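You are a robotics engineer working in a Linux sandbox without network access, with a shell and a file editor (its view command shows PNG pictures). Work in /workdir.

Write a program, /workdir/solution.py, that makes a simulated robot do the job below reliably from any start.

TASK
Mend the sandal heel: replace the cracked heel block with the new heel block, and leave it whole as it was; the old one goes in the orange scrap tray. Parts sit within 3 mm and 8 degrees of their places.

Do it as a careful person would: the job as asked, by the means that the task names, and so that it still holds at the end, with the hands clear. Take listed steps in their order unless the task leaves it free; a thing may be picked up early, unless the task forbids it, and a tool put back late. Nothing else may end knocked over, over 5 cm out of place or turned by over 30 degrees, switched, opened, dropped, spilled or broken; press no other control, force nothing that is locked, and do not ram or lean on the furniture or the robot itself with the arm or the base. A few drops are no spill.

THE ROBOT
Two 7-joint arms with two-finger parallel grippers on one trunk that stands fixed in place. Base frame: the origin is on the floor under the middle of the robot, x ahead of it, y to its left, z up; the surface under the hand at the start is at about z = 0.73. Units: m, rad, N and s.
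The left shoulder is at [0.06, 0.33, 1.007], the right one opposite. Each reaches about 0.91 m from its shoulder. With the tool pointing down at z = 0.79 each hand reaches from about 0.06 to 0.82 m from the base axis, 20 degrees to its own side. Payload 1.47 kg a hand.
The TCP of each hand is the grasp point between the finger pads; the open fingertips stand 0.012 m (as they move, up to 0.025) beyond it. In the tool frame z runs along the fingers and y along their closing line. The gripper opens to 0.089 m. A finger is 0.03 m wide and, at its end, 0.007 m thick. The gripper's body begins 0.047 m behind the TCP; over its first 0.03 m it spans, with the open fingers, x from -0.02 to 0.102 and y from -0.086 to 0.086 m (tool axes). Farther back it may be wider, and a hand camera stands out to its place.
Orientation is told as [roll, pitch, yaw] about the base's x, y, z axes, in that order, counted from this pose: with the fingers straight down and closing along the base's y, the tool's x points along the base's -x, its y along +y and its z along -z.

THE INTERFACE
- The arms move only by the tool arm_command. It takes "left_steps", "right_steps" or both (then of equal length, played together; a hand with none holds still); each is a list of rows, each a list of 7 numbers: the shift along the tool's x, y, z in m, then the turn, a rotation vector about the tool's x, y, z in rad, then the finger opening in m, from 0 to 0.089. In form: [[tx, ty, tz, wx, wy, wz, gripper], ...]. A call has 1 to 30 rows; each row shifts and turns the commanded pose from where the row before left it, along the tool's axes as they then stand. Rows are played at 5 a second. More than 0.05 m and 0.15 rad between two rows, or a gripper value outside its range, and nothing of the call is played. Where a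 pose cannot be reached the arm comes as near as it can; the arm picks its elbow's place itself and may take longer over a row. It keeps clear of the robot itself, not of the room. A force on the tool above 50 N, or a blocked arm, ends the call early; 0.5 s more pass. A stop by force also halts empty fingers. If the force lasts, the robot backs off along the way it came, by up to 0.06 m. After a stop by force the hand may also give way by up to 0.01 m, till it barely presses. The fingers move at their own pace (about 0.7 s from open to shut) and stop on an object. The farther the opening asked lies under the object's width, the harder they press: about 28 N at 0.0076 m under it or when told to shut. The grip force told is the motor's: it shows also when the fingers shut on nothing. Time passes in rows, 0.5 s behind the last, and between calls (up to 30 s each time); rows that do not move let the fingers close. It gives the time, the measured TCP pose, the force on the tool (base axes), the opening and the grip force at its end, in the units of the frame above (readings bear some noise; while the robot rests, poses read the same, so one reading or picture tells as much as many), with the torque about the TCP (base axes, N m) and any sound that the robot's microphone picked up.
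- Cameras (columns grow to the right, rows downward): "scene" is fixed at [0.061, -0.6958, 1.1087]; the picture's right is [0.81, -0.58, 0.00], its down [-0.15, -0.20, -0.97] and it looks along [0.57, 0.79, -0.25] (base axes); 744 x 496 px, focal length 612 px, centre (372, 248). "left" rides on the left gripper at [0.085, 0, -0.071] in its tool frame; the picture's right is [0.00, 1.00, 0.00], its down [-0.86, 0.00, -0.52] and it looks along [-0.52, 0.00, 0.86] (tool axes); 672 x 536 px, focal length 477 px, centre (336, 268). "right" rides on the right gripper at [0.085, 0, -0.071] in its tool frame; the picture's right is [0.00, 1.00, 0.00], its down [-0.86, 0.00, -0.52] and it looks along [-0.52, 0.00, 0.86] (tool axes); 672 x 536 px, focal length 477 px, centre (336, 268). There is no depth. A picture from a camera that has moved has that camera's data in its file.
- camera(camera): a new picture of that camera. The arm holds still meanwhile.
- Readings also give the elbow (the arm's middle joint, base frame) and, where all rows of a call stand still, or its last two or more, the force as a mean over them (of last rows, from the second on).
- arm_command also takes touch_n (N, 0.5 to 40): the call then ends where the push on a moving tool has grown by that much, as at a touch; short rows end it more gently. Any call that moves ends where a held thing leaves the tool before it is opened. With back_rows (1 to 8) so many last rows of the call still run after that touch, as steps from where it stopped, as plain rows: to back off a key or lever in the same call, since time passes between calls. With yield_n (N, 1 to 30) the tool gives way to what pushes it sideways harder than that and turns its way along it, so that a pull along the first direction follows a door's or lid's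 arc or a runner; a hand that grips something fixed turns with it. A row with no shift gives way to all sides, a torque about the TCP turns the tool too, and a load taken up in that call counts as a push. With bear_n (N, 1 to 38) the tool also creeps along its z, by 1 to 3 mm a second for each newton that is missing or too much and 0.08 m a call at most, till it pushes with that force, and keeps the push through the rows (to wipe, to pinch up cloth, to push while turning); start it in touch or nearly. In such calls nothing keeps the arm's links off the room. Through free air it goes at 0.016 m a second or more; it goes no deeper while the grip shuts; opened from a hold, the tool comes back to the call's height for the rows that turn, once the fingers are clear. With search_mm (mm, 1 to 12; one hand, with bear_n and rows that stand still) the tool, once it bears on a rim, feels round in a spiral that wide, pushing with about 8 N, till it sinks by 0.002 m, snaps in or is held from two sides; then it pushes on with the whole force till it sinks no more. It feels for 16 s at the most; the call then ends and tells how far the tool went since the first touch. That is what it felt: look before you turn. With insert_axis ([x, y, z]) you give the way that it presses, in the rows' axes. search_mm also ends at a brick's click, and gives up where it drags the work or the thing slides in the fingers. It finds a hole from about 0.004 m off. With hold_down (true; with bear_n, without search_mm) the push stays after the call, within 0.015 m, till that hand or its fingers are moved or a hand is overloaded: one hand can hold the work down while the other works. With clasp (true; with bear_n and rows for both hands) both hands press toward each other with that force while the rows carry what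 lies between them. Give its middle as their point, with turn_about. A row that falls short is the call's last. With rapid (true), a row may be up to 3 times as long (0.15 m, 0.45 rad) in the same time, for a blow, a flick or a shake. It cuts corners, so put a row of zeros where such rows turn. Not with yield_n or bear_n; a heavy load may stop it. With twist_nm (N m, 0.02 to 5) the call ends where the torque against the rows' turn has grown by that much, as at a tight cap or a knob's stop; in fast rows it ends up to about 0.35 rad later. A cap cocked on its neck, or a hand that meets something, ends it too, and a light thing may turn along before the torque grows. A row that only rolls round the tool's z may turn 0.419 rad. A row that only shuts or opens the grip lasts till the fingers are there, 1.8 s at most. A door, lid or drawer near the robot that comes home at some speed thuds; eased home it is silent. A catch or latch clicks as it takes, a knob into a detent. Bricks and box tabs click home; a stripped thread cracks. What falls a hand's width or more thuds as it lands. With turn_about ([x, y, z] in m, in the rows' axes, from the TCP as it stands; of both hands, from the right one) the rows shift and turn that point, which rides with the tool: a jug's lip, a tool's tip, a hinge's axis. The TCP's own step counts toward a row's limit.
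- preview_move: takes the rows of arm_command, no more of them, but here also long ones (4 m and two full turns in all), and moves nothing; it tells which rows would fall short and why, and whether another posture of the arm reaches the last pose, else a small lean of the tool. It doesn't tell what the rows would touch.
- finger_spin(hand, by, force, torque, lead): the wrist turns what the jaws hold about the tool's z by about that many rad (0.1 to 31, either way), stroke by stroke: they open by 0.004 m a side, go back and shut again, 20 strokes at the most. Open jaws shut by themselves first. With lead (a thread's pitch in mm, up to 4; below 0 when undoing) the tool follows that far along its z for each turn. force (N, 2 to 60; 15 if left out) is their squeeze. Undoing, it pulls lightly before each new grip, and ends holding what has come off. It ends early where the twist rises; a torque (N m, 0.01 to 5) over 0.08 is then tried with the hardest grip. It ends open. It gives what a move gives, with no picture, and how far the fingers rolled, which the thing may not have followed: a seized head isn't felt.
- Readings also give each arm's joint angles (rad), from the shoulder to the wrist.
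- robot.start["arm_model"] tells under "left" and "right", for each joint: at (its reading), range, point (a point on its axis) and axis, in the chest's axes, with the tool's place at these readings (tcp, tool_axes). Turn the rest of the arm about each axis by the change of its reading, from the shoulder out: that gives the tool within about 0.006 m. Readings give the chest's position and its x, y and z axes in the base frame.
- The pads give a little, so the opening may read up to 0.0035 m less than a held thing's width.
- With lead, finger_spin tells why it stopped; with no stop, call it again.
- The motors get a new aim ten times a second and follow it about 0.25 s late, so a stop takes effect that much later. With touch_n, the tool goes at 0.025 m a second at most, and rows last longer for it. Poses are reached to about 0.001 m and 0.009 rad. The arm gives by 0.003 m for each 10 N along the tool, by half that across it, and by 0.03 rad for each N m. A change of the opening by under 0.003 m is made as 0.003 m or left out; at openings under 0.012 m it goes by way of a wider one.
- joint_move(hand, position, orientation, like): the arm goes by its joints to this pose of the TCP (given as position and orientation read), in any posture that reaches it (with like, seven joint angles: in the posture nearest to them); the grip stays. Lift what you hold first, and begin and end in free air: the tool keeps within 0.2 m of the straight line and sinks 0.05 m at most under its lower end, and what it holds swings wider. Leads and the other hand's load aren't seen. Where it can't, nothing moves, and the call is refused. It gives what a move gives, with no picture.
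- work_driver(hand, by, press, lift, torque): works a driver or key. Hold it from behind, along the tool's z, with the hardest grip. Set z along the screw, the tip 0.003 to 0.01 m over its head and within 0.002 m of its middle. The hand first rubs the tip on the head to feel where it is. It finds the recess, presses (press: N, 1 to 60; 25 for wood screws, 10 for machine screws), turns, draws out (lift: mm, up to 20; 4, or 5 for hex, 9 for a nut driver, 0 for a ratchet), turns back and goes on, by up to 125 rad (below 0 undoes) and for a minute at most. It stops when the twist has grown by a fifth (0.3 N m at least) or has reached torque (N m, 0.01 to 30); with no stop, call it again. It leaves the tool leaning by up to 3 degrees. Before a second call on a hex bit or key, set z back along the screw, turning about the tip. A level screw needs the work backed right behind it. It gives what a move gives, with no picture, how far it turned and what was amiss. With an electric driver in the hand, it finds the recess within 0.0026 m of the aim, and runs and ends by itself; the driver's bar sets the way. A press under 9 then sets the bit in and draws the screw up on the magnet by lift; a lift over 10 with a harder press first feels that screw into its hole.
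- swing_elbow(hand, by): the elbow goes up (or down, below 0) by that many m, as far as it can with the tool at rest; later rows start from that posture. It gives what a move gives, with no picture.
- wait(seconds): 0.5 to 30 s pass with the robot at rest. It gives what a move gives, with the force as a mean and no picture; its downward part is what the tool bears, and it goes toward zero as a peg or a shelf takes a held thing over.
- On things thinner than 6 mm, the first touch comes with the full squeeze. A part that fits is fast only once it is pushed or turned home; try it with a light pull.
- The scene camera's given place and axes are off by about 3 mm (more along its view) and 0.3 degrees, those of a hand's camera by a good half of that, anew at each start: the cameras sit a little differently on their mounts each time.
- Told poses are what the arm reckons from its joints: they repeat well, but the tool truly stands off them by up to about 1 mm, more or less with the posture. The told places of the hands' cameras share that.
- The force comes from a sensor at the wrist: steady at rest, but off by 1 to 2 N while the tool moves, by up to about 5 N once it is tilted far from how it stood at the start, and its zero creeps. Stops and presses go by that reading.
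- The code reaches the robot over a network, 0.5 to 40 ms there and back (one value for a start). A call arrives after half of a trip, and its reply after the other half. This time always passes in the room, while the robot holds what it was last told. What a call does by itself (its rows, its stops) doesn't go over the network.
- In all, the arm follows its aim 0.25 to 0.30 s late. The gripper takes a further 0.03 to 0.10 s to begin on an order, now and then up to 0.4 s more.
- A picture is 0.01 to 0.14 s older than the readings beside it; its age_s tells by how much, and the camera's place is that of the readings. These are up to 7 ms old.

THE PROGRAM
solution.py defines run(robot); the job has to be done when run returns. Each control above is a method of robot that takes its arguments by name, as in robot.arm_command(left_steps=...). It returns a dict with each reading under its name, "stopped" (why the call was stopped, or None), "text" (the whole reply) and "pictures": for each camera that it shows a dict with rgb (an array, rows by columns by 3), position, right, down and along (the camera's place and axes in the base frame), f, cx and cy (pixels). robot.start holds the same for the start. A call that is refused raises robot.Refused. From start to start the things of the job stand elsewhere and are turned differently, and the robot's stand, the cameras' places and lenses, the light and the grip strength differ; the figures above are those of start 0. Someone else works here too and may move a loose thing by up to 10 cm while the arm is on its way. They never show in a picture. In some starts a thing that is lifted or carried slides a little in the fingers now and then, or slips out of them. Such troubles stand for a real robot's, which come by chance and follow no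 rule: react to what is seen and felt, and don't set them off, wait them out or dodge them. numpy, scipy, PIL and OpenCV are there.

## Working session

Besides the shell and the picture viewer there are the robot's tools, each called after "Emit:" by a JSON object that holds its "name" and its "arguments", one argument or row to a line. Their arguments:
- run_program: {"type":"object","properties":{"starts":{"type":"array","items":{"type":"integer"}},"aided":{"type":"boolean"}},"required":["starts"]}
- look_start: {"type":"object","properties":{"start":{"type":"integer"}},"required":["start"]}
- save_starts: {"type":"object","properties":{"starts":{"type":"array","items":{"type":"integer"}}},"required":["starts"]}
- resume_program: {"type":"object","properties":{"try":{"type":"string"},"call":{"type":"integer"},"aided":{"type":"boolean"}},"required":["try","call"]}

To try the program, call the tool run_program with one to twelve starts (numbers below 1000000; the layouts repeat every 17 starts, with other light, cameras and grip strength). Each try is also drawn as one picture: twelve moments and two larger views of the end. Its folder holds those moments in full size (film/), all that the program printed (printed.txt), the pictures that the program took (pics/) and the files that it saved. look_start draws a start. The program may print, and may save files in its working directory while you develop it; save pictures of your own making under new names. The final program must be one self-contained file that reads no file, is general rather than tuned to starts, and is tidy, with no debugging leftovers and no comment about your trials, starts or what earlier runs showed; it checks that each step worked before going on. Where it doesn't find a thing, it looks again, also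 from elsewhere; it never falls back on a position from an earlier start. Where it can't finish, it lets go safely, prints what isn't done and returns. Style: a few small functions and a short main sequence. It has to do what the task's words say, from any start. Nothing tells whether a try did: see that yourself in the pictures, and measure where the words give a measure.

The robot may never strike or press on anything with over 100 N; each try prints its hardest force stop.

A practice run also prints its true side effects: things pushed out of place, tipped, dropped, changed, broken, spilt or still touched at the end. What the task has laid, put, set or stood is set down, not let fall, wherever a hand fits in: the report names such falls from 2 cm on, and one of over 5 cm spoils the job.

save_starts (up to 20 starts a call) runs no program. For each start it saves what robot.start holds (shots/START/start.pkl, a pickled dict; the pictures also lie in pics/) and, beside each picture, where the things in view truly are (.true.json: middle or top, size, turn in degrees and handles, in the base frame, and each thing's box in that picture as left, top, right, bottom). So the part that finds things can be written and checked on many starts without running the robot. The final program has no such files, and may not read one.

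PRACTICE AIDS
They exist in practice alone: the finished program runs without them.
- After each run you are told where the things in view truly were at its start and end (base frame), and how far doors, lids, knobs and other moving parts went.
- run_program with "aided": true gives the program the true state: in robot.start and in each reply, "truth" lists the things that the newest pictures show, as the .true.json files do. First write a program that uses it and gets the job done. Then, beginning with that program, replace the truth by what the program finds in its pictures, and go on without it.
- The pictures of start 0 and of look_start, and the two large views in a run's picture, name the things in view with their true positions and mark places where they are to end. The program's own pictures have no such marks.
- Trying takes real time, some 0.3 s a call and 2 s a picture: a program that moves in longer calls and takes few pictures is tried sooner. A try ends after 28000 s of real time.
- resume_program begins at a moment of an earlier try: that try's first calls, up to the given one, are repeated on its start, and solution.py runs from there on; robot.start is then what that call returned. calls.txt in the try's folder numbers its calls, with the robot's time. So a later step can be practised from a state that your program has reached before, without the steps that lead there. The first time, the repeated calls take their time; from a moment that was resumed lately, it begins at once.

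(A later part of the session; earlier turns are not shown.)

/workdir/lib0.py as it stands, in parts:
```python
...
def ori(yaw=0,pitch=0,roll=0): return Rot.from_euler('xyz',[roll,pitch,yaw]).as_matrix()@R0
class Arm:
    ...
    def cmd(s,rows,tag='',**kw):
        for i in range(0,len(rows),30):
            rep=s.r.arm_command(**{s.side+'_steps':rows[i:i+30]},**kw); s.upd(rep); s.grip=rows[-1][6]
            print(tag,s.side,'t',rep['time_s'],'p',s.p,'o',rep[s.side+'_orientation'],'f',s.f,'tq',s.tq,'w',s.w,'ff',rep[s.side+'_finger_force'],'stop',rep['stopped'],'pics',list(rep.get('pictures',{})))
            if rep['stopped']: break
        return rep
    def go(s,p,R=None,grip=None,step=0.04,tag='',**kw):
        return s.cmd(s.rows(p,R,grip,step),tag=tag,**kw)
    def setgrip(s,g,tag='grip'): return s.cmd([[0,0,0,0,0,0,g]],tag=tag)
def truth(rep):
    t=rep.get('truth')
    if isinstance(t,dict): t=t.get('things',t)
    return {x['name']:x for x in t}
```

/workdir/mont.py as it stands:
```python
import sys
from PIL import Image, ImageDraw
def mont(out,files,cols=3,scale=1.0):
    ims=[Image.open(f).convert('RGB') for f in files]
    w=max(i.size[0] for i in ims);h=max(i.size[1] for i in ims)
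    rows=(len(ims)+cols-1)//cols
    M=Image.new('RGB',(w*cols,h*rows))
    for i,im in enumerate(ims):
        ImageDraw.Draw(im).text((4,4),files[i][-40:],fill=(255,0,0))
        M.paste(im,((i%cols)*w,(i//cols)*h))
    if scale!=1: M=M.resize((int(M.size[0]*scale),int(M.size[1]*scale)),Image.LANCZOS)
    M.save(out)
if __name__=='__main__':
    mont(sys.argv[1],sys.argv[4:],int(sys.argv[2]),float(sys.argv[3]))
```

```bash
cd /workdir; grep TOUCH runs/003_start2/printed.txt | cut -c1-170; cd runs/003_start2/pics; ls; python3 /workdir/mont.py /workdir/v/a.png 2 1 02*_left.png
```

```text
TOUCH left t 10.3 p [0.451  0.1305 0.7422] o [0.002, -0.002, 1.573] f [-0.3  0.   0.7] tq [-0.01 -0.02  0.  ] w 0.0887 ff 0.0 stop stopped in row 22 (left hand): the forc
TOUCH left t 16.5 p [0.4499 0.1303 0.7474] o [-0.002, 0.0, 1.564] f [0.2 0.1 0.8] tq [-0.01  0.04  0.  ] w 0.0748 ff 0.2 stop stopped in row 18 (left hand): the force on 
TOUCH left t 21.6 p [0.4502 0.1291 0.7501] o [-0.002, 0.0, 1.573] f [-0.1  0.   0.5] tq [-0.02 -0.01  0.02] w 0.0647 ff 0.1 stop stopped in row 15 (left hand): the force 
TOUCH left t 26.3 p [0.45   0.131  0.7517] o [0.0, 0.0, 1.573] f [0.1 0.  0.5] tq [0. 0. 0.] w 0.058 ff 0.0 stop stopped in row 14 (left hand): the force on the tool chan
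TOUCH left t 31.2 p [0.4501 0.1297 0.7528] o [0.0, 0.0, 1.573] f [0.2 0.5 1. ] tq [-0.04  0.02  0.01] w 0.0499 ff 0.5 stop stopped in row 12 (left hand): the force on the
TOUCH left t 35.9 p [0.4495 0.1298 0.7552] o [0.0, -0.001, 1.569] f [0.4 0.5 0.2] tq [-0.07  0.05  0.  ] w 0.0299 ff 0.0 stop stopped in row 11 (left hand): the force on 
TOUCH left t 40.6 p [0.4503 0.1299 0.7544] o [0.002, 0.0, 1.567] f [0.  0.1 0.3] tq [-0.02  0.    0.01] w 0.0 ff 22.7 stop stopped in row 11 (left hand): the force on the
000_left.json
000_left.png
000_right.json
000_right.png
000_scene.json
000_scene.png
032_left.json
032_left.png
034_left.json
034_left.pngTraceback (most recent call last):
  File "/workdir/mont.py", line 14, in <module>
    mont(sys.argv[1],sys.argv[4:],int(sys.argv[2]),float(sys.argv[3]))
    ~~~~^^^^^^^^^^^^^^^^^^^^^^^^^^^^^^^^^^^^^^^^^^^^^^^^^^^^^^^^^^^^^^
  File "/workdir/mont.py", line 4, in mont
    ims=[Image.open(f).convert('RGB') for f in files]
         ~~~~~~~~~~^^^
    fp = builtins.open(filename, "rb")
FileNotFoundError: [Errno 2] No such file or directory: '02*_left.png'
```

View /workdir/v/a.png

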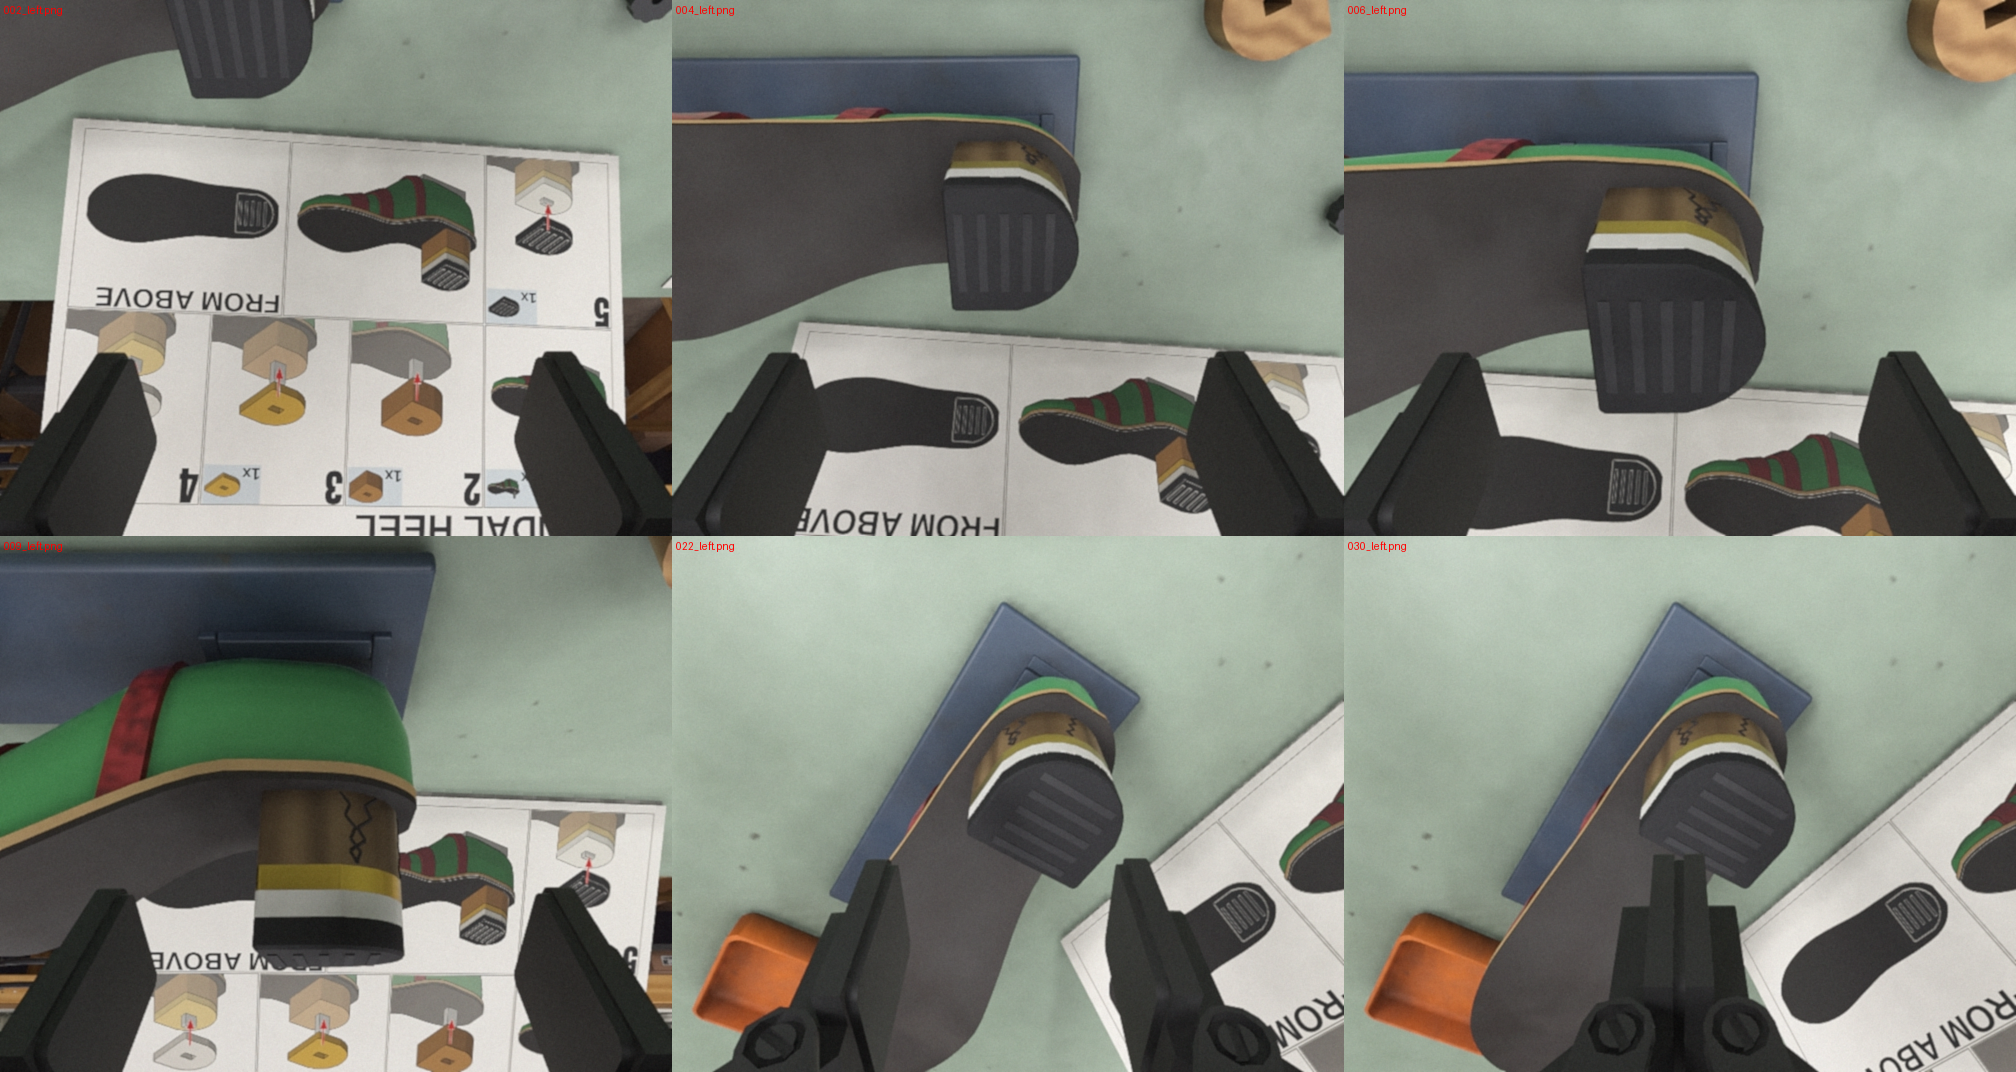

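```bash
cd /workdir; cat lib0.py > solution.py; cat >> solution.py <<'E'
def show(robot,cam='left'):
    r=robot.camera(camera=cam); T=truth(r)
    print('   TRUE',{k:(v.get('centre'),v['yaw'],v.get('tilt')) for k,v in T.items() if ('heel' in k and 'leaf' not in k) or 'sandal' in k})
def run(robot):
    T=truth(robot.start); h=np.array(T['heel tip']['centre'])
    L=Arm(robot,'left'); Y=ori(np.pi/2)
    x,y=h[0],h[1]-0.008
    L.go([x,y,0.95],Y,grip=0.066)
    for i,(name,foot) in enumerate((('tip',0.860),('lift',0.852),('trim',0.844),('block',0.826))):
        z=foot+0.0015+0.0228
        L.go([x,y,0.95],Y,grip=0.066)
        L.go([x,y,0.91],Y); show(robot)
        L.go([x,y,z],Y,step=0.005)
        L.go([x,y,z],Y,step=0.005)
        L.setgrip(0.044); show(robot)
        for k in range(6):
            L.cmd([[0,0,-0.002,0,0,0,L.grip]],tag='PULL')
        show(robot)
        L.go([x,y,0.93],Y,step=0.005); show(robot)
        px,py=0.42+0.0*i,0.25-0.08*i
        L.go([px,py,0.93],Y)
        L.go([px,py,0.775],Y)
        L.go([px,py,0.75],Y,step=0.002,touch_n=3,tag='SET')
        L.setgrip(0.066)
        L.go([px,py,0.80],Y); show(robot)
        L.go([px,py,0.95],Y)
    L.go([x,y,0.95],Y); show(robot)
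    L.go([x,y,0.89],Y); show(robot)
    L.go([x,y,0.95],Y)
    L.go([x,y,0.95],ori(0.2))
    L.go([x-0.03,y,0.88],ori(0.2,-0.5)); show(robot)
E
```

```text
(no output)
```

Emit:
{"name": "run_program", "arguments": {
  "starts": [2],
  "aided": true
}}

```text
start 2: the program ran to its end; ended at 125 s after 103 calls; force stops 0; side effects: wj heel old was dropped, not set down; picture: runs/004_start2/film.png
truly, at the start (base frame, m): new heel block middle [0.537, 0.259, 0.743], turned 115.0 degrees; heel trim middle [0.61, 0.132, 0.848], turned -90.0 degrees; heel lift middle [0.61, 0.132, 0.856], turned -90.0 degrees; heel tip middle [0.61, 0.132, 0.865], turned -90.0 degrees; cracked heel block middle [0.61, 0.132, 0.831], turned -90.0 degrees; orange scrap tray top [0.57, -0.195, 0.734], turned -90.0 degrees; letter i slug middle [0.53, 0.355, 0.742], turned -90.0 degrees; figure seven slug middle [0.53, 0.405, 0.742], turned -90.0 degrees; letter l slug middle [0.59, 0.355, 0.742], turned -90.0 degrees; letter r slug middle [0.59, 0.405, 0.742], turned -90.0 degrees; lasted sandal middle [0.61, 0.042, 0.804], turned -90.0 degrees; thumb nut middle [0.655, 0.35, 0.738], turned 180.0 degrees; thumb nut middle [0.655, 0.41, 0.738], turned 180.0 degrees; keeper plate middle [0.525, 0.547, 0.734], turned -90.0 degrees; scrap tray middle [0.57, -0.195, 0.745], turned -90.0 degrees; heeling cradle middle [0.61, 0.045, 0.777], turned -90.0 degrees
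truly, at the end (base frame, m): new heel block middle [0.537, 0.259, 0.743], turned 115.0 degrees; heel trim middle [0.419, 0.097, 0.734], turned -90.0 degrees; heel lift middle [0.421, 0.178, 0.734], turned -90.0 degrees; heel tip middle [0.42, 0.258, 0.734], turned -89.0 degrees; cracked heel block middle [0.433, 0.011, 0.743], turned -89.0 degrees; orange scrap tray top [0.57, -0.195, 0.734], turned -90.0 degrees; lasted sandal middle [0.61, 0.043, 0.804], turned -90.0 degrees; heeling cradle middle [0.61, 0.045, 0.777], turned -90.0 degrees; letter l slug middle [0.59, 0.355, 0.742], turned -90.0 degrees; letter i slug middle [0.53, 0.355, 0.742], turned -90.0 degrees; thumb nut middle [0.655, 0.35, 0.738], turned 180.0 degrees; heel leaflet middle [0.858, 0.173, 0.863], turned -95.0 degrees; letter r slug middle [0.59, 0.405, 0.742], turned -90.0 degrees; thumb nut middle [0.655, 0.41, 0.738], turned 180.0 degrees; scrap tray middle [0.57, -0.195, 0.745], turned -90.0 degrees
2, 0.0, 1.574] f [0.1 0.6 0.6] tq [-0.09  0.    0.01] w 0.0661 ff 0.1 stop None pics []
 left t 116.5 p [0.4361 0.0195 0.891 ] o [0.002, 0.0, 1.574] f [-0.1  0.4  0.4] tq [-0.06 -0.02  0.  ] w 0.0661 ff 0.1 stop None pics []
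   TRUE {'new heel block': ([0.537, 0.259, 0.743], 115.0, 0), 'heel trim': ([0.419, 0.097, 0.734], -90.0, 0), 'heel lift': ([0.421, 0.178, 0.734], -90.0, 0), 'heel tip': ([0.42, 0.258, 0.734], -89.0, 0), 'cracked heel block': ([0.433, 0.011, 0.743], -89.0, 180), 'lasted sandal': ([0.61, 0.043, 0.804], -90.0, 0), 'heeling cradle': ([0.61, 0.045, 0.777], -90.0, 0)}
 left t 117.3 p [0.4361 0.0195 0.891 ] o [0.002, 0.0, 1.574] f [0.  0.3 0.5] tq [-0.06  0.    0.  ] w 0.0661 ff 0.0 stop None pics []
 left t 119.1 p [0.6102 0.1236 0.9516] o [-0.003, 0.0, 1.564] f [0.2 0.2 0.5] tq [-0.03  0.03 -0.01] w 0.0661 ff 0.1 stop None pics []
   TRUE {'new heel block': ([0.537, 0.259, 0.743], 115.0, 0), 'heel trim': ([0.419, 0.097, 0.734], -90.0, 0), 'heel lift': ([0.421, 0.178, 0.734], -90.0, 0), 'heel tip': ([0.42, 0.258, 0.734], -89.0, 0), 'cracked heel block': ([0.433, 0.011, 0.743], -89.0, 180), 'lasted sandal': ([0.61, 0.043, 0.804], -90.0, 0), 'heeling cradle': ([0.61, 0.045, 0.777], -90.0, 0)}
 left t 120.2 p [0.6095 0.1246 0.8892] o [0.0, 0.002, 1.574] f [0.1 0.4 0.5] tq [-0.06  0.    0.  ] w 0.0661 ff 0.0 stop None pics []
   TRUE {'new heel block': ([0.537, 0.259, 0.743], 115.0, 0), 'heel trim': ([0.419, 0.097, 0.734], -90.0, 0), 'heel lift': ([0.421, 0.178, 0.734], -90.0, 0), 'heel tip': ([0.42, 0.258, 0.734], -89.0, 0), 'cracked heel block': ([0.433, 0.011, 0.743], -89.0, 180), 'lasted sandal': ([0.61, 0.043, 0.804], -90.0, 0), 'heeling cradle': ([0.61, 0.045, 0.777], -90.0, 0)}
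 left t 121.3 p [0.6103 0.1233 0.951 ] o [0.0, -0.004, 1.575] f [0.3 0.  0.2] tq [-0.01  0.04 -0.01] w 0.0664 ff 0.0 stop None pics []
 left t 123.9 p [0.6097 0.1248 0.9496] o [-0.003, 0.0, 0.195] f [0.  0.2 0.1] tq [-0.04  0.    0.  ] w 0.0664 ff 0.1 stop None pics []
 left t 125.2 p [0.5807 0.1241 0.8799] o [-0.002, -0.501, 0.201] f [ 0.7 -0.6 -0.2] tq [0.1  0.09 0.03] w 0.0664 ff 0.0 stop None pics []
   TRUE {'new heel block': ([0.537, 0.259, 0.743], 115.0, 0), 'heel trim': ([0.419, 0.097, 0.734], -90.0, 0), 'heel lift': ([0.421, 0.178, 0.734], -90.0, 0), 'heel tip': ([0.42, 0.258, 0.734], -89.0, 0), 'cracked heel block': ([0.433, 0.011, 0.743], -89.0, 180), 'lasted sandal': ([0.61, 0.043, 0.804], -90.0, 0), 'heeling cradle': ([0.61, 0.045, 0.777], -90.0, 0)}
```

```bash
cd /workdir; sed -e "s/'new heel block': ([^)]*), //; s/, 'heeling cradle.*//; s/stop None pics \[\]//; s/heel //g; s/ left//" runs/004_start2/printed.txt | cut -c1-230 | awk 'NR<=24 || NR>=72 && NR<=96'
```

```text
 t 3.1 p [0.6101 0.1246 0.9491] o [0.003, 0.002, 1.575] f [0.1 0.3 0. ] tq [-0.04  0.02  0.  ] w 0.0661 ff 0.0 
 t 3.9 p [0.61   0.1242 0.9499] o [-0.005, 0.002, 1.564] f [0.3 0.1 0.1] tq [-0.03  0.04  0.  ] w 0.0661 ff 0.0 
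 t 4.8 p [0.6099 0.1246 0.9102] o [0.005, -0.005, 1.575] f [0.1 0.1 0.3] tq [-0.02  0.01  0.01] w 0.0661 ff 0.1 
   TRUE {'trim': ([0.61, 0.132, 0.848], -90.0, 0), 'lift': ([0.61, 0.132, 0.856], -90.0, 0), 'tip': ([0.61, 0.132, 0.865], -90.0, 0), 'cracked block': ([0.61, 0.132, 0.831], -90.0, 0), 'lasted sandal': ([0.61, 0.042, 0.804], -90.0
 t 6.5 p [0.6099 0.1232 0.8852] o [0.002, 0.004, 1.574] f [ 0.  -0.3  0.3] tq [0.04 0.   0.01] w 0.0661 ff 0.1 
 t 7.3 p [0.6098 0.1235 0.8836] o [-0.007, 0.0, 1.573] f [0.4 0.1 0.1] tq [-0.02  0.05  0.  ] w 0.0661 ff 0.1 
grip t 9.0 p [0.6098 0.1236 0.8835] o [-0.007, 0.0, 1.564] f [0.3 0.2 0.1] tq [-0.04  0.05  0.01] w 0.0519 ff 28.2 
   TRUE {'trim': ([0.61, 0.132, 0.848], -90.0, 0), 'lift': ([0.61, 0.132, 0.856], -90.0, 0), 'tip': ([0.61, 0.132, 0.865], -90.0, 0), 'cracked block': ([0.61, 0.132, 0.831], -90.0, 0), 'lasted sandal': ([0.61, 0.042, 0.804], -90.0
PULL t 9.8 p [0.6095 0.1238 0.8835] o [-0.007, 0.0, 1.566] f [ 0.7 -0.2 -4.4] tq [0.   0.01 0.05] w 0.0519 ff 27.6 
PULL t 10.6 p [0.6095 0.1234 0.8845] o [-0.003, -0.007, 1.564] f [ 0.1 -1.2 -7.4] tq [ 0.04  0.04 -0.01] w 0.0519 ff 27.4 
PULL t 12.1 p [0.6093 0.1238 0.8894] o [-0.005, -0.001, 1.566] f [ 0.3  0.  -0.2] tq [0.   0.04 0.  ] w 0.0519 ff 27.3 
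PULL t 12.9 p [0.6096 0.1241 0.8914] o [-0.007, -0.002, 1.566] f [0.1 0.  0. ] tq [-0.01  0.01  0.  ] w 0.0519 ff 27.4 
PULL t 13.6 p [0.6097 0.1239 0.8936] o [-0.007, -0.002, 1.566] f [ 0.   0.  -0.2] tq [-0.01 -0.01  0.  ] w 0.0519 ff 27.7 
PULL t 14.4 p [0.6096 0.1238 0.8953] o [-0.007, -0.002, 1.566] f [ 0.1  0.2 -0.1] tq [-0.04  0.02  0.  ] w 0.0519 ff 28.0 
   TRUE {'trim': ([0.61, 0.132, 0.848], -90.0, 0), 'lift': ([0.61, 0.132, 0.856], -90.0, 0), 'tip': ([0.61, 0.133, 0.877], -90.0, 0), 'cracked block': ([0.61, 0.133, 0.831], -90.0, 0), 'lasted sandal': ([0.61, 0.042, 0.804], -90.0
 t 16.4 p [0.6103 0.1238 0.9301] o [0.0, 0.002, 1.574] f [-0.1  0.1 -0.1] tq [-0.02 -0.01  0.  ] w 0.0519 ff 27.7 
   TRUE {'trim': ([0.61, 0.132, 0.848], -90.0, 0), 'lift': ([0.61, 0.132, 0.856], -90.0, 0), 'tip': ([0.61, 0.132, 0.912], -89.0, 1), 'cracked block': ([0.61, 0.133, 0.831], -90.0, 0), 'lasted sandal': ([0.61, 0.042, 0.804], -90.0
 t 18.9 p [0.4209 0.2505 0.9314] o [0.002, 0.002, 1.574] f [ 0.   0.1 -0.2] tq [-0.03  0.01  0.  ] w 0.0519 ff 27.8 
 t 21.1 p [0.4189 0.251  0.7749] o [0.0, -0.005, 1.565] f [ 0.   0.1 -0.1] tq [-0.02  0.    0.01] w 0.0519 ff 27.9 
SET t 24.4 p [0.4201 0.2494 0.7528] o [-0.002, 0.002, 1.572] f [ 0.1 -0.1  0.5] tq [-0.02  0.02 -0.01] w 0.0519 ff 28.0 stop stopped in row 13 (left hand): the force on the tool changed by as much as was asked; the commanded pose 
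grip t 25.3 p [0.4201 0.2494 0.7528] o [-0.002, 0.002, 1.572] f [0.1 0.4 0.4] tq [-0.06  0.02 -0.01] w 0.0664 ff 0.2 
 t 26.3 p [0.42   0.2503 0.8009] o [0.003, -0.002, 1.573] f [0.2 0.3 0.1] tq [-0.06  0.04  0.01] w 0.0664 ff 0.1 
   TRUE {'trim': ([0.61, 0.132, 0.848], -90.0, 0), 'lift': ([0.61, 0.132, 0.856], -90.0, 0), 'tip': ([0.42, 0.258, 0.734], -89.0, 0), 'cracked block': ([0.61, 0.133, 0.831], -90.0, 0), 'lasted sandal': ([0.61, 0.042, 0.804], -90.0
 t 27.6 p [0.4206 0.25   0.9502] o [-0.002, 0.0, 1.571] f [ 0.3 -0.1  0.3] tq [ 0.    0.04 -0.01] w 0.0664 ff 0.0 
 t 79.5 p [0.6102 0.1247 0.9113] o [0.0, -0.005, 1.565] f [0.  0.8 0.1] tq [-0.13  0.01  0.01] w 0.0664 ff 0.1 
   TRUE {'trim': ([0.419, 0.097, 0.734], -90.0, 0), 'lift': ([0.421, 0.178, 0.734], -90.0, 0), 'tip': ([0.42, 0.258, 0.734], -89.0, 0), 'cracked block': ([0.61, 0.133, 0.831], -90.0, 0), 'lasted sandal': ([0.61, 0.042, 0.804], -90
 t 82.6 p [0.6091 0.1225 0.849 ] o [0.0, 0.004, 1.574] f [0.3 0.2 0.8] tq [-0.04  0.03 -0.01] w 0.0664 ff 0.2 
 t 83.4 p [0.611  0.1243 0.8508] o [-0.001, 0.004, 1.574] f [0.  0.4 0.5] tq [-0.06 -0.01  0.  ] w 0.0664 ff 0.0 
grip t 84.9 p [0.6109 0.1243 0.8506] o [-0.002, 0.003, 1.566] f [-0.1  0.3  0.3] tq [-0.05  0.    0.01] w 0.0519 ff 27.3 
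   TRUE {'trim': ([0.419, 0.097, 0.734], -90.0, 0), 'lift': ([0.421, 0.178, 0.734], -90.0, 0), 'tip': ([0.42, 0.258, 0.734], -89.0, 0), 'cracked block': ([0.611, 0.133, 0.831], -90.0, 1), 'lasted sandal': ([0.61, 0.042, 0.804], -9
PULL t 85.7 p [0.6107 0.1245 0.8524] o [-0.002, 0.003, 1.566] f [-0.2  0.2 -0.1] tq [-0.04  0.02 -0.01] w 0.0519 ff 27.2 
PULL t 86.4 p [0.6107 0.1242 0.8546] o [-0.002, 0.003, 1.566] f [-0.3  0.2  0. ] tq [-0.05  0.01  0.  ] w 0.0519 ff 27.6 
PULL t 87.2 p [0.6109 0.1242 0.8566] o [-0.002, 0.003, 1.566] f [-0.4  0.3  0.2] tq [-0.06 -0.01  0.  ] w 0.0519 ff 27.5 
PULL t 87.9 p [0.6107 0.1242 0.8585] o [-0.002, 0.003, 1.566] f [-0.1  0.2  0.1] tq [-0.04  0.04  0.  ] w 0.0519 ff 27.6 
PULL t 88.7 p [0.6105 0.1243 0.8606] o [-0.002, 0.003, 1.566] f [0.  0.1 0.2] tq [-0.02  0.04  0.  ] w 0.0519 ff 27.7 
PULL t 89.4 p [0.6106 0.1243 0.8629] o [-0.002, 0.003, 1.566] f [-0.1  0.1 -0.1] tq [-0.03  0.05  0.01] w 0.0519 ff 27.7 
   TRUE {'trim': ([0.419, 0.097, 0.734], -90.0, 0), 'lift': ([0.421, 0.178, 0.734], -90.0, 0), 'tip': ([0.42, 0.258, 0.734], -89.0, 0), 'cracked block': ([0.611, 0.133, 0.843], -90.0, 1), 'lasted sandal': ([0.61, 0.043, 0.804], -9
 t 92.8 p [0.6112 0.124  0.9304] o [0.007, -0.002, 1.574] f [0.2 0.1 0.1] tq [-0.01  0.03  0.  ] w 0.0519 ff 27.6 
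   TRUE {'trim': ([0.419, 0.097, 0.734], -90.0, 0), 'lift': ([0.421, 0.178, 0.734], -90.0, 0), 'tip': ([0.42, 0.258, 0.734], -89.0, 0), 'cracked block': ([0.611, 0.132, 0.911], -90.0, 1), 'lasted sandal': ([0.61, 0.043, 0.804], -9
 t 96.7 p [0.4406 0.0227 0.9291] o [0.002, 0.0, 1.574] f [ 0.   0.2 -0.3] tq [-0.03 -0.01  0.  ] w 0.0519 ff 27.6 
 t 97.9 p [0.4366 0.0198 0.8954] o [0.0, 0.0, 1.574] f [ 0.2  0.2 -0.3] tq [-0.04  0.03  0.  ] w 0.0519 ff 27.3 
SET t 104.9 p [0.4362 0.0197 0.8919] o [0.002, 0.0, 1.574] f [0.  0.1 0.1] tq [-0.02  0.    0.  ] w 0.0519 ff 27.5 
SET t 111.5 p [0.4361 0.0197 0.8919] o [0.002, 0.0, 1.574] f [0.2 0.  0.3] tq [0.   0.03 0.  ] w 0.0519 ff 27.8 
SET t 114.8 p [0.4361 0.0197 0.8918] o [0.002, 0.0, 1.574] f [0.1 0.1 0.3] tq [-0.03  0.02 -0.01] w 0.0519 ff 27.5 
grip t 115.8 p [0.4361 0.0195 0.891 ] o [0.002, 0.0, 1.574] f [0.1 0.6 0.6] tq [-0.09  0.    0.01] w 0.0661 ff 0.1 
 t 116.5 p [0.4361 0.0195 0.891 ] o [0.002, 0.0, 1.574] f [-0.1  0.4  0.4] tq [-0.06 -0.02  0.  ] w 0.0661 ff 0.1 
   TRUE {'trim': ([0.419, 0.097, 0.734], -90.0, 0), 'lift': ([0.421, 0.178, 0.734], -90.0, 0), 'tip': ([0.42, 0.258, 0.734], -89.0, 0), 'cracked block': ([0.433, 0.011, 0.743], -89.0, 180), 'lasted sandal': ([0.61, 0.043, 0.804], 
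 t 117.3 p [0.4361 0.0195 0.891 ] o [0.002, 0.0, 1.574] f [0.  0.3 0.5] tq [-0.06  0.    0.  ] w 0.0661 ff 0.0 
 t 119.1 p [0.6102 0.1236 0.9516] o [-0.003, 0.0, 1.564] f [0.2 0.2 0.5] tq [-0.03  0.03 -0.01] w 0.0661 ff 0.1 
```

```bash
cd /workdir; grep PULL runs/004_start2/printed.txt | cut -c1-130 | sed -n '7,9p;13,15p'; cd runs/004_start2/pics; ls *_left.png | tr '\n' ' '; f=($(ls *_left.png)); python3 /workdir/mont.py /workdir/v/a.png 3 1 ${f[1]} ${f[2]} ${f[6]} ${f[9]} ${f[16]} ${f[19]} ${f[21]} ${f[22]} ${f[23]}
```

```text
PULL left t 35.0 p [0.6097 0.1239 0.8782] o [0.002, 0.002, 1.569] f [ 0.3  0.1 -0.5] tq [-0.02  0.06  0.  ] w 0.0505 ff 23.5 stop 
PULL left t 35.7 p [0.6099 0.1238 0.8805] o [0.002, 0.002, 1.569] f [0.5 0.5 0.1] tq [-0.08  0.08  0.  ] w 0.0505 ff 23.4 stop Non
PULL left t 36.5 p [0.6098 0.1238 0.8825] o [0.002, 0.002, 1.569] f [0.3 0.3 0. ] tq [-0.06  0.04  0.  ] w 0.0505 ff 23.4 stop Non
PULL left t 61.1 p [0.6098 0.1246 0.87  ] o [0.002, -0.003, 1.569] f [ 0.3  0.1 -0.1] tq [-0.02  0.05  0.  ] w 0.0519 ff 27.7 stop
PULL left t 61.9 p [0.6096 0.1247 0.8724] o [0.002, -0.003, 1.569] f [ 0.3  0.1 -0.2] tq [-0.02  0.05 -0.01] w 0.0519 ff 27.3 stop
PULL left t 62.6 p [0.61   0.1248 0.8743] o [0.002, -0.003, 1.569] f [0.1 0.1 0.1] tq [-0.02  0.02  0.  ] w 0.0519 ff 27.8 stop No
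000_left.png 004_left.png 009_left.png 017_left.png 019_left.png 027_left.png 032_left.png 036_left.png 044_left.png 047_left.png 054_left.png 059_left.png 064_left.png 071_left.png 074_left.png 081_left.png 086_left.png 091_left.png 098_left.png 101_left.png 112_left.png 116_left.png 118_left.png 122_left.png 
```

View /workdir/v/a.png

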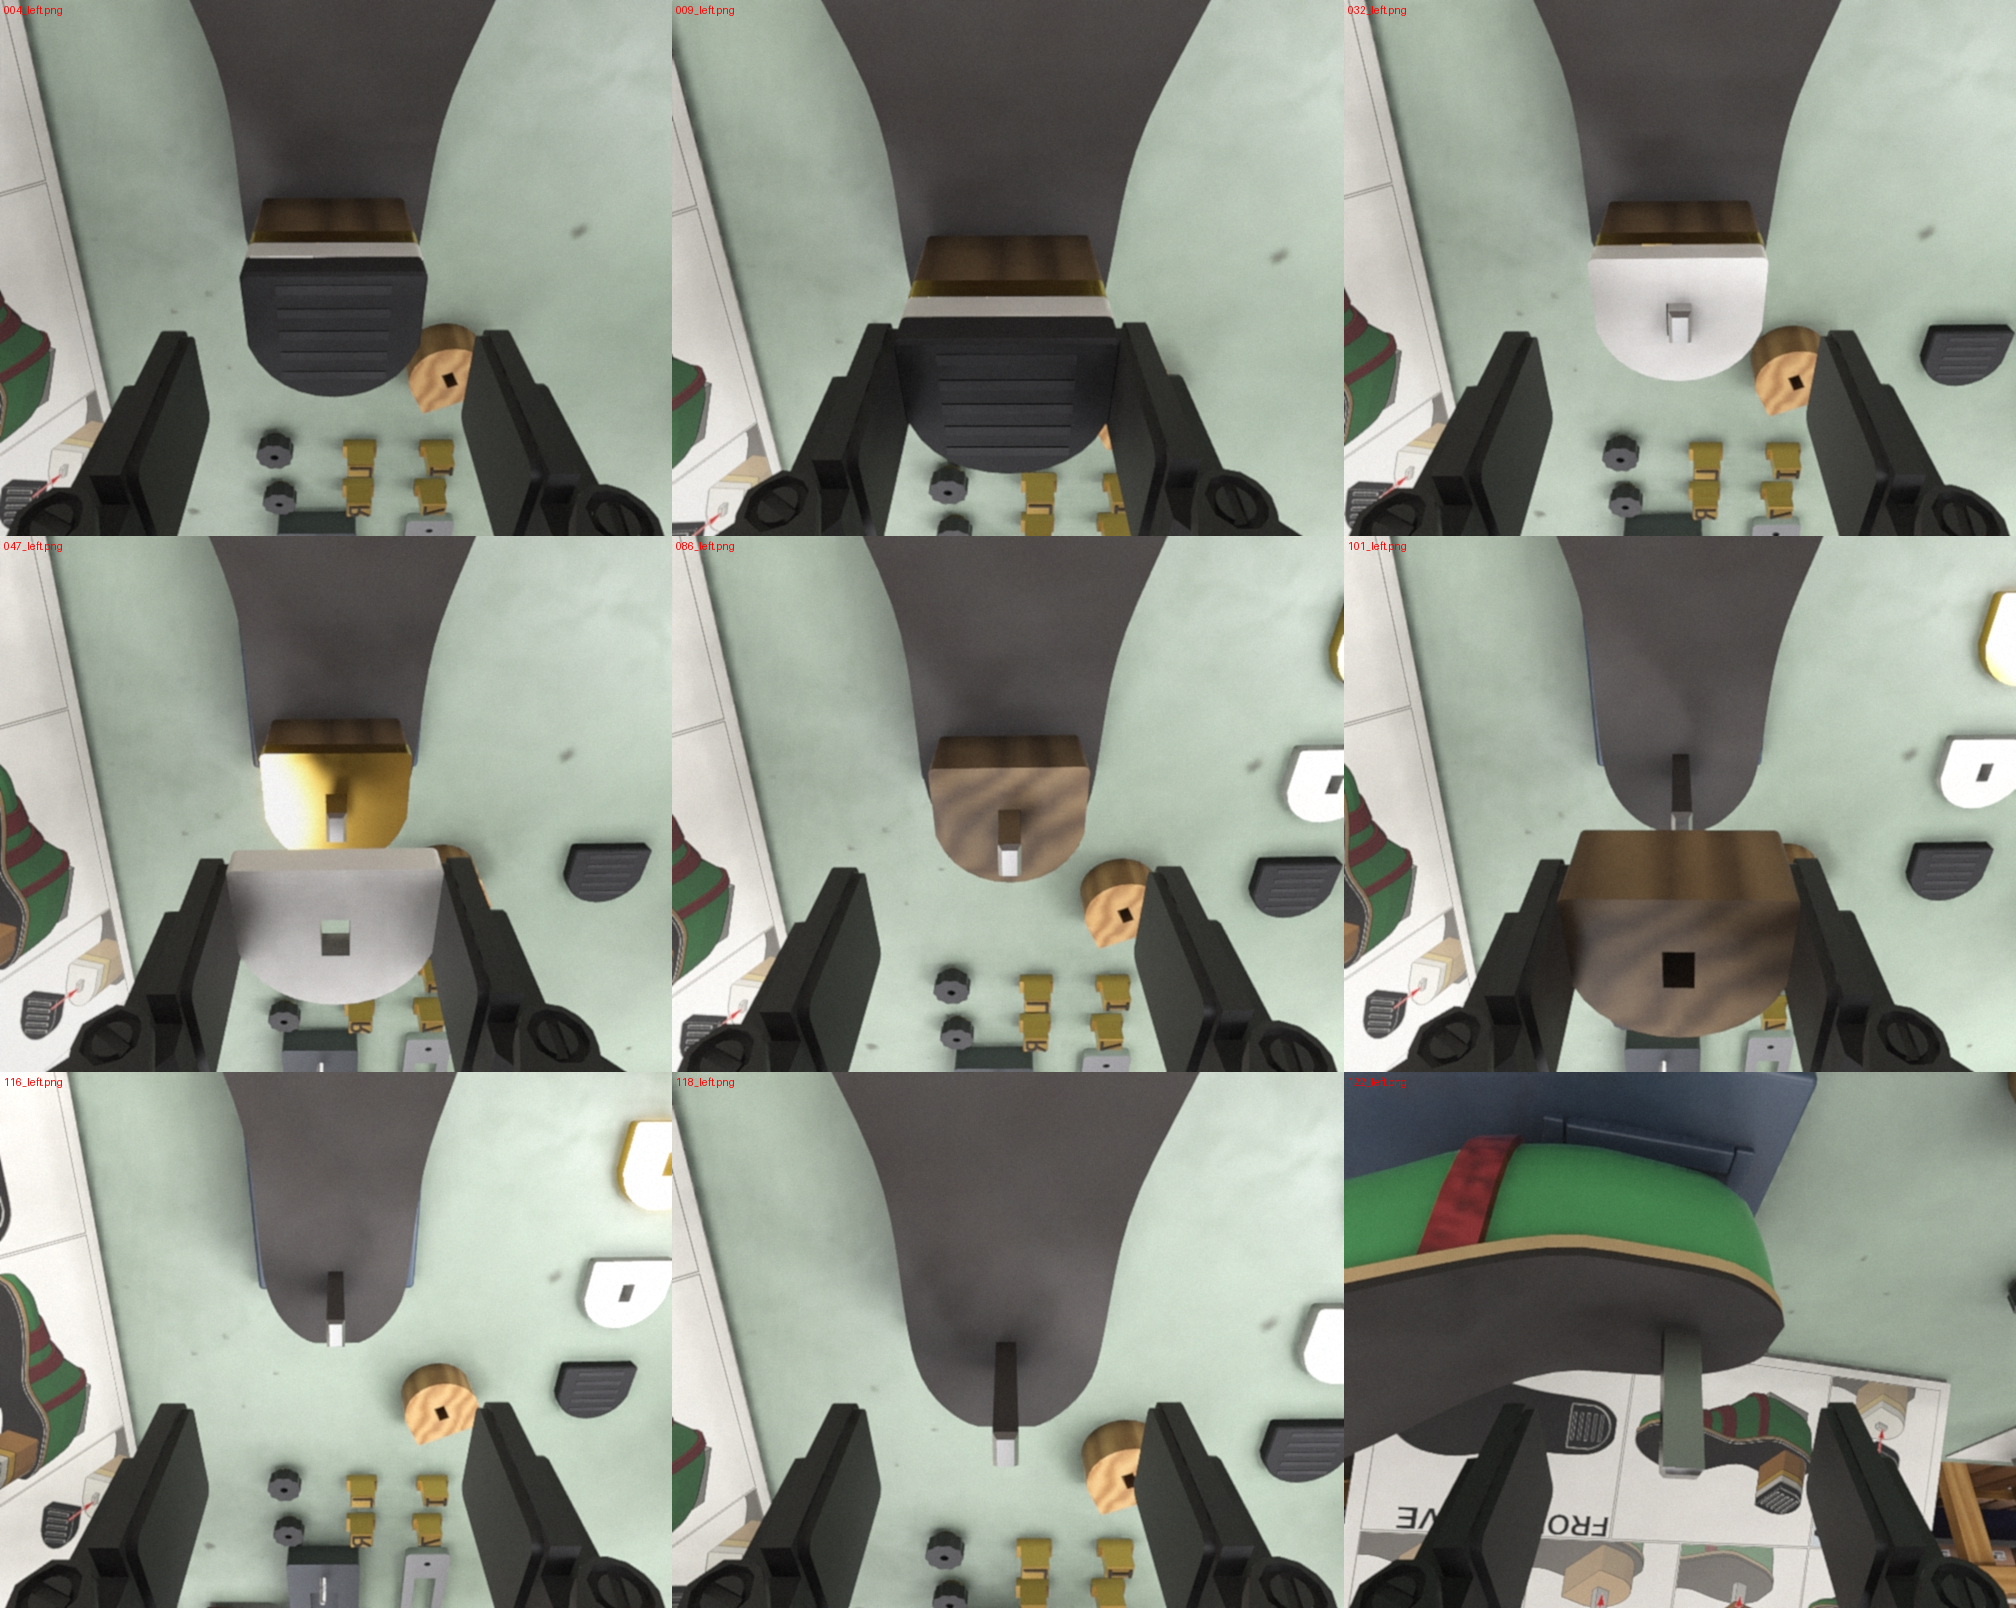

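```bash
cd /workdir; python3 - <<'E'
import re
s=open('lib0.py').read()
s=s.replace("""            if rep['stopped']: break""","""            ex=[l for l in rep['text'].split('\\n') if not l.startswith(('time_s','left_','right_','chest','left joints','right joints','stopped'))]
            if ex: print('     TEXT',ex)
            if rep['stopped']: break""").replace(",'stop',rep['stopped'],'pics',list(rep.get('pictures',{})))",",(rep['stopped'] or '')[:90])")
open('lib0.py','w').write(s)
E
cat lib0.py > solution.py; cat >> solution.py <<'E'
def show(robot,cam='left'):
    r=robot.camera(camera=cam); T=truth(r)
    print('   TRUE',{k:(v.get('centre'),v['yaw'],v.get('tilt')) for k,v in T.items() if ('tip' in k) or 'sandal' in k or 'cradle' in k})
def run(robot):
    T=truth(robot.start); h=np.array(T['heel tip']['centre'])
    L=Arm(robot,'left'); Y=ori(np.pi/2)
    x,y=h[0],h[1]-0.008
    L.go([x,y,0.95],Y,grip=0.066)
    z=0.860+0.0015+0.0228
    L.go([x,y,0.91],Y); show(robot)
    L.go([x,y,z],Y,step=0.005)
    L.setgrip(0.044)
    for k in range(14):
        L.cmd([[0,0,-0.001,0,0,0,L.grip]],tag='PULL')
        if k>2 and L.f[2]>-1: break
    show(robot)
    L.cmd([[0,0,-0.001,0,0,0,L.grip]]*(14-k),tag='UP')
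    L.cmd([[0,0,0.001,0,0,0,L.grip]]*8,tag='DOWN')
    for k in range(22):
        L.cmd([[0,0,0.001,0,0,0,L.grip]],tag='PUSH')
        if L.f[2]>36: break
    show(robot)
    L.go([x,y,z],Y)
    L.setgrip(0.066)
    L.go([x,y,0.95],Y)
E
```

```text
(no output)
```

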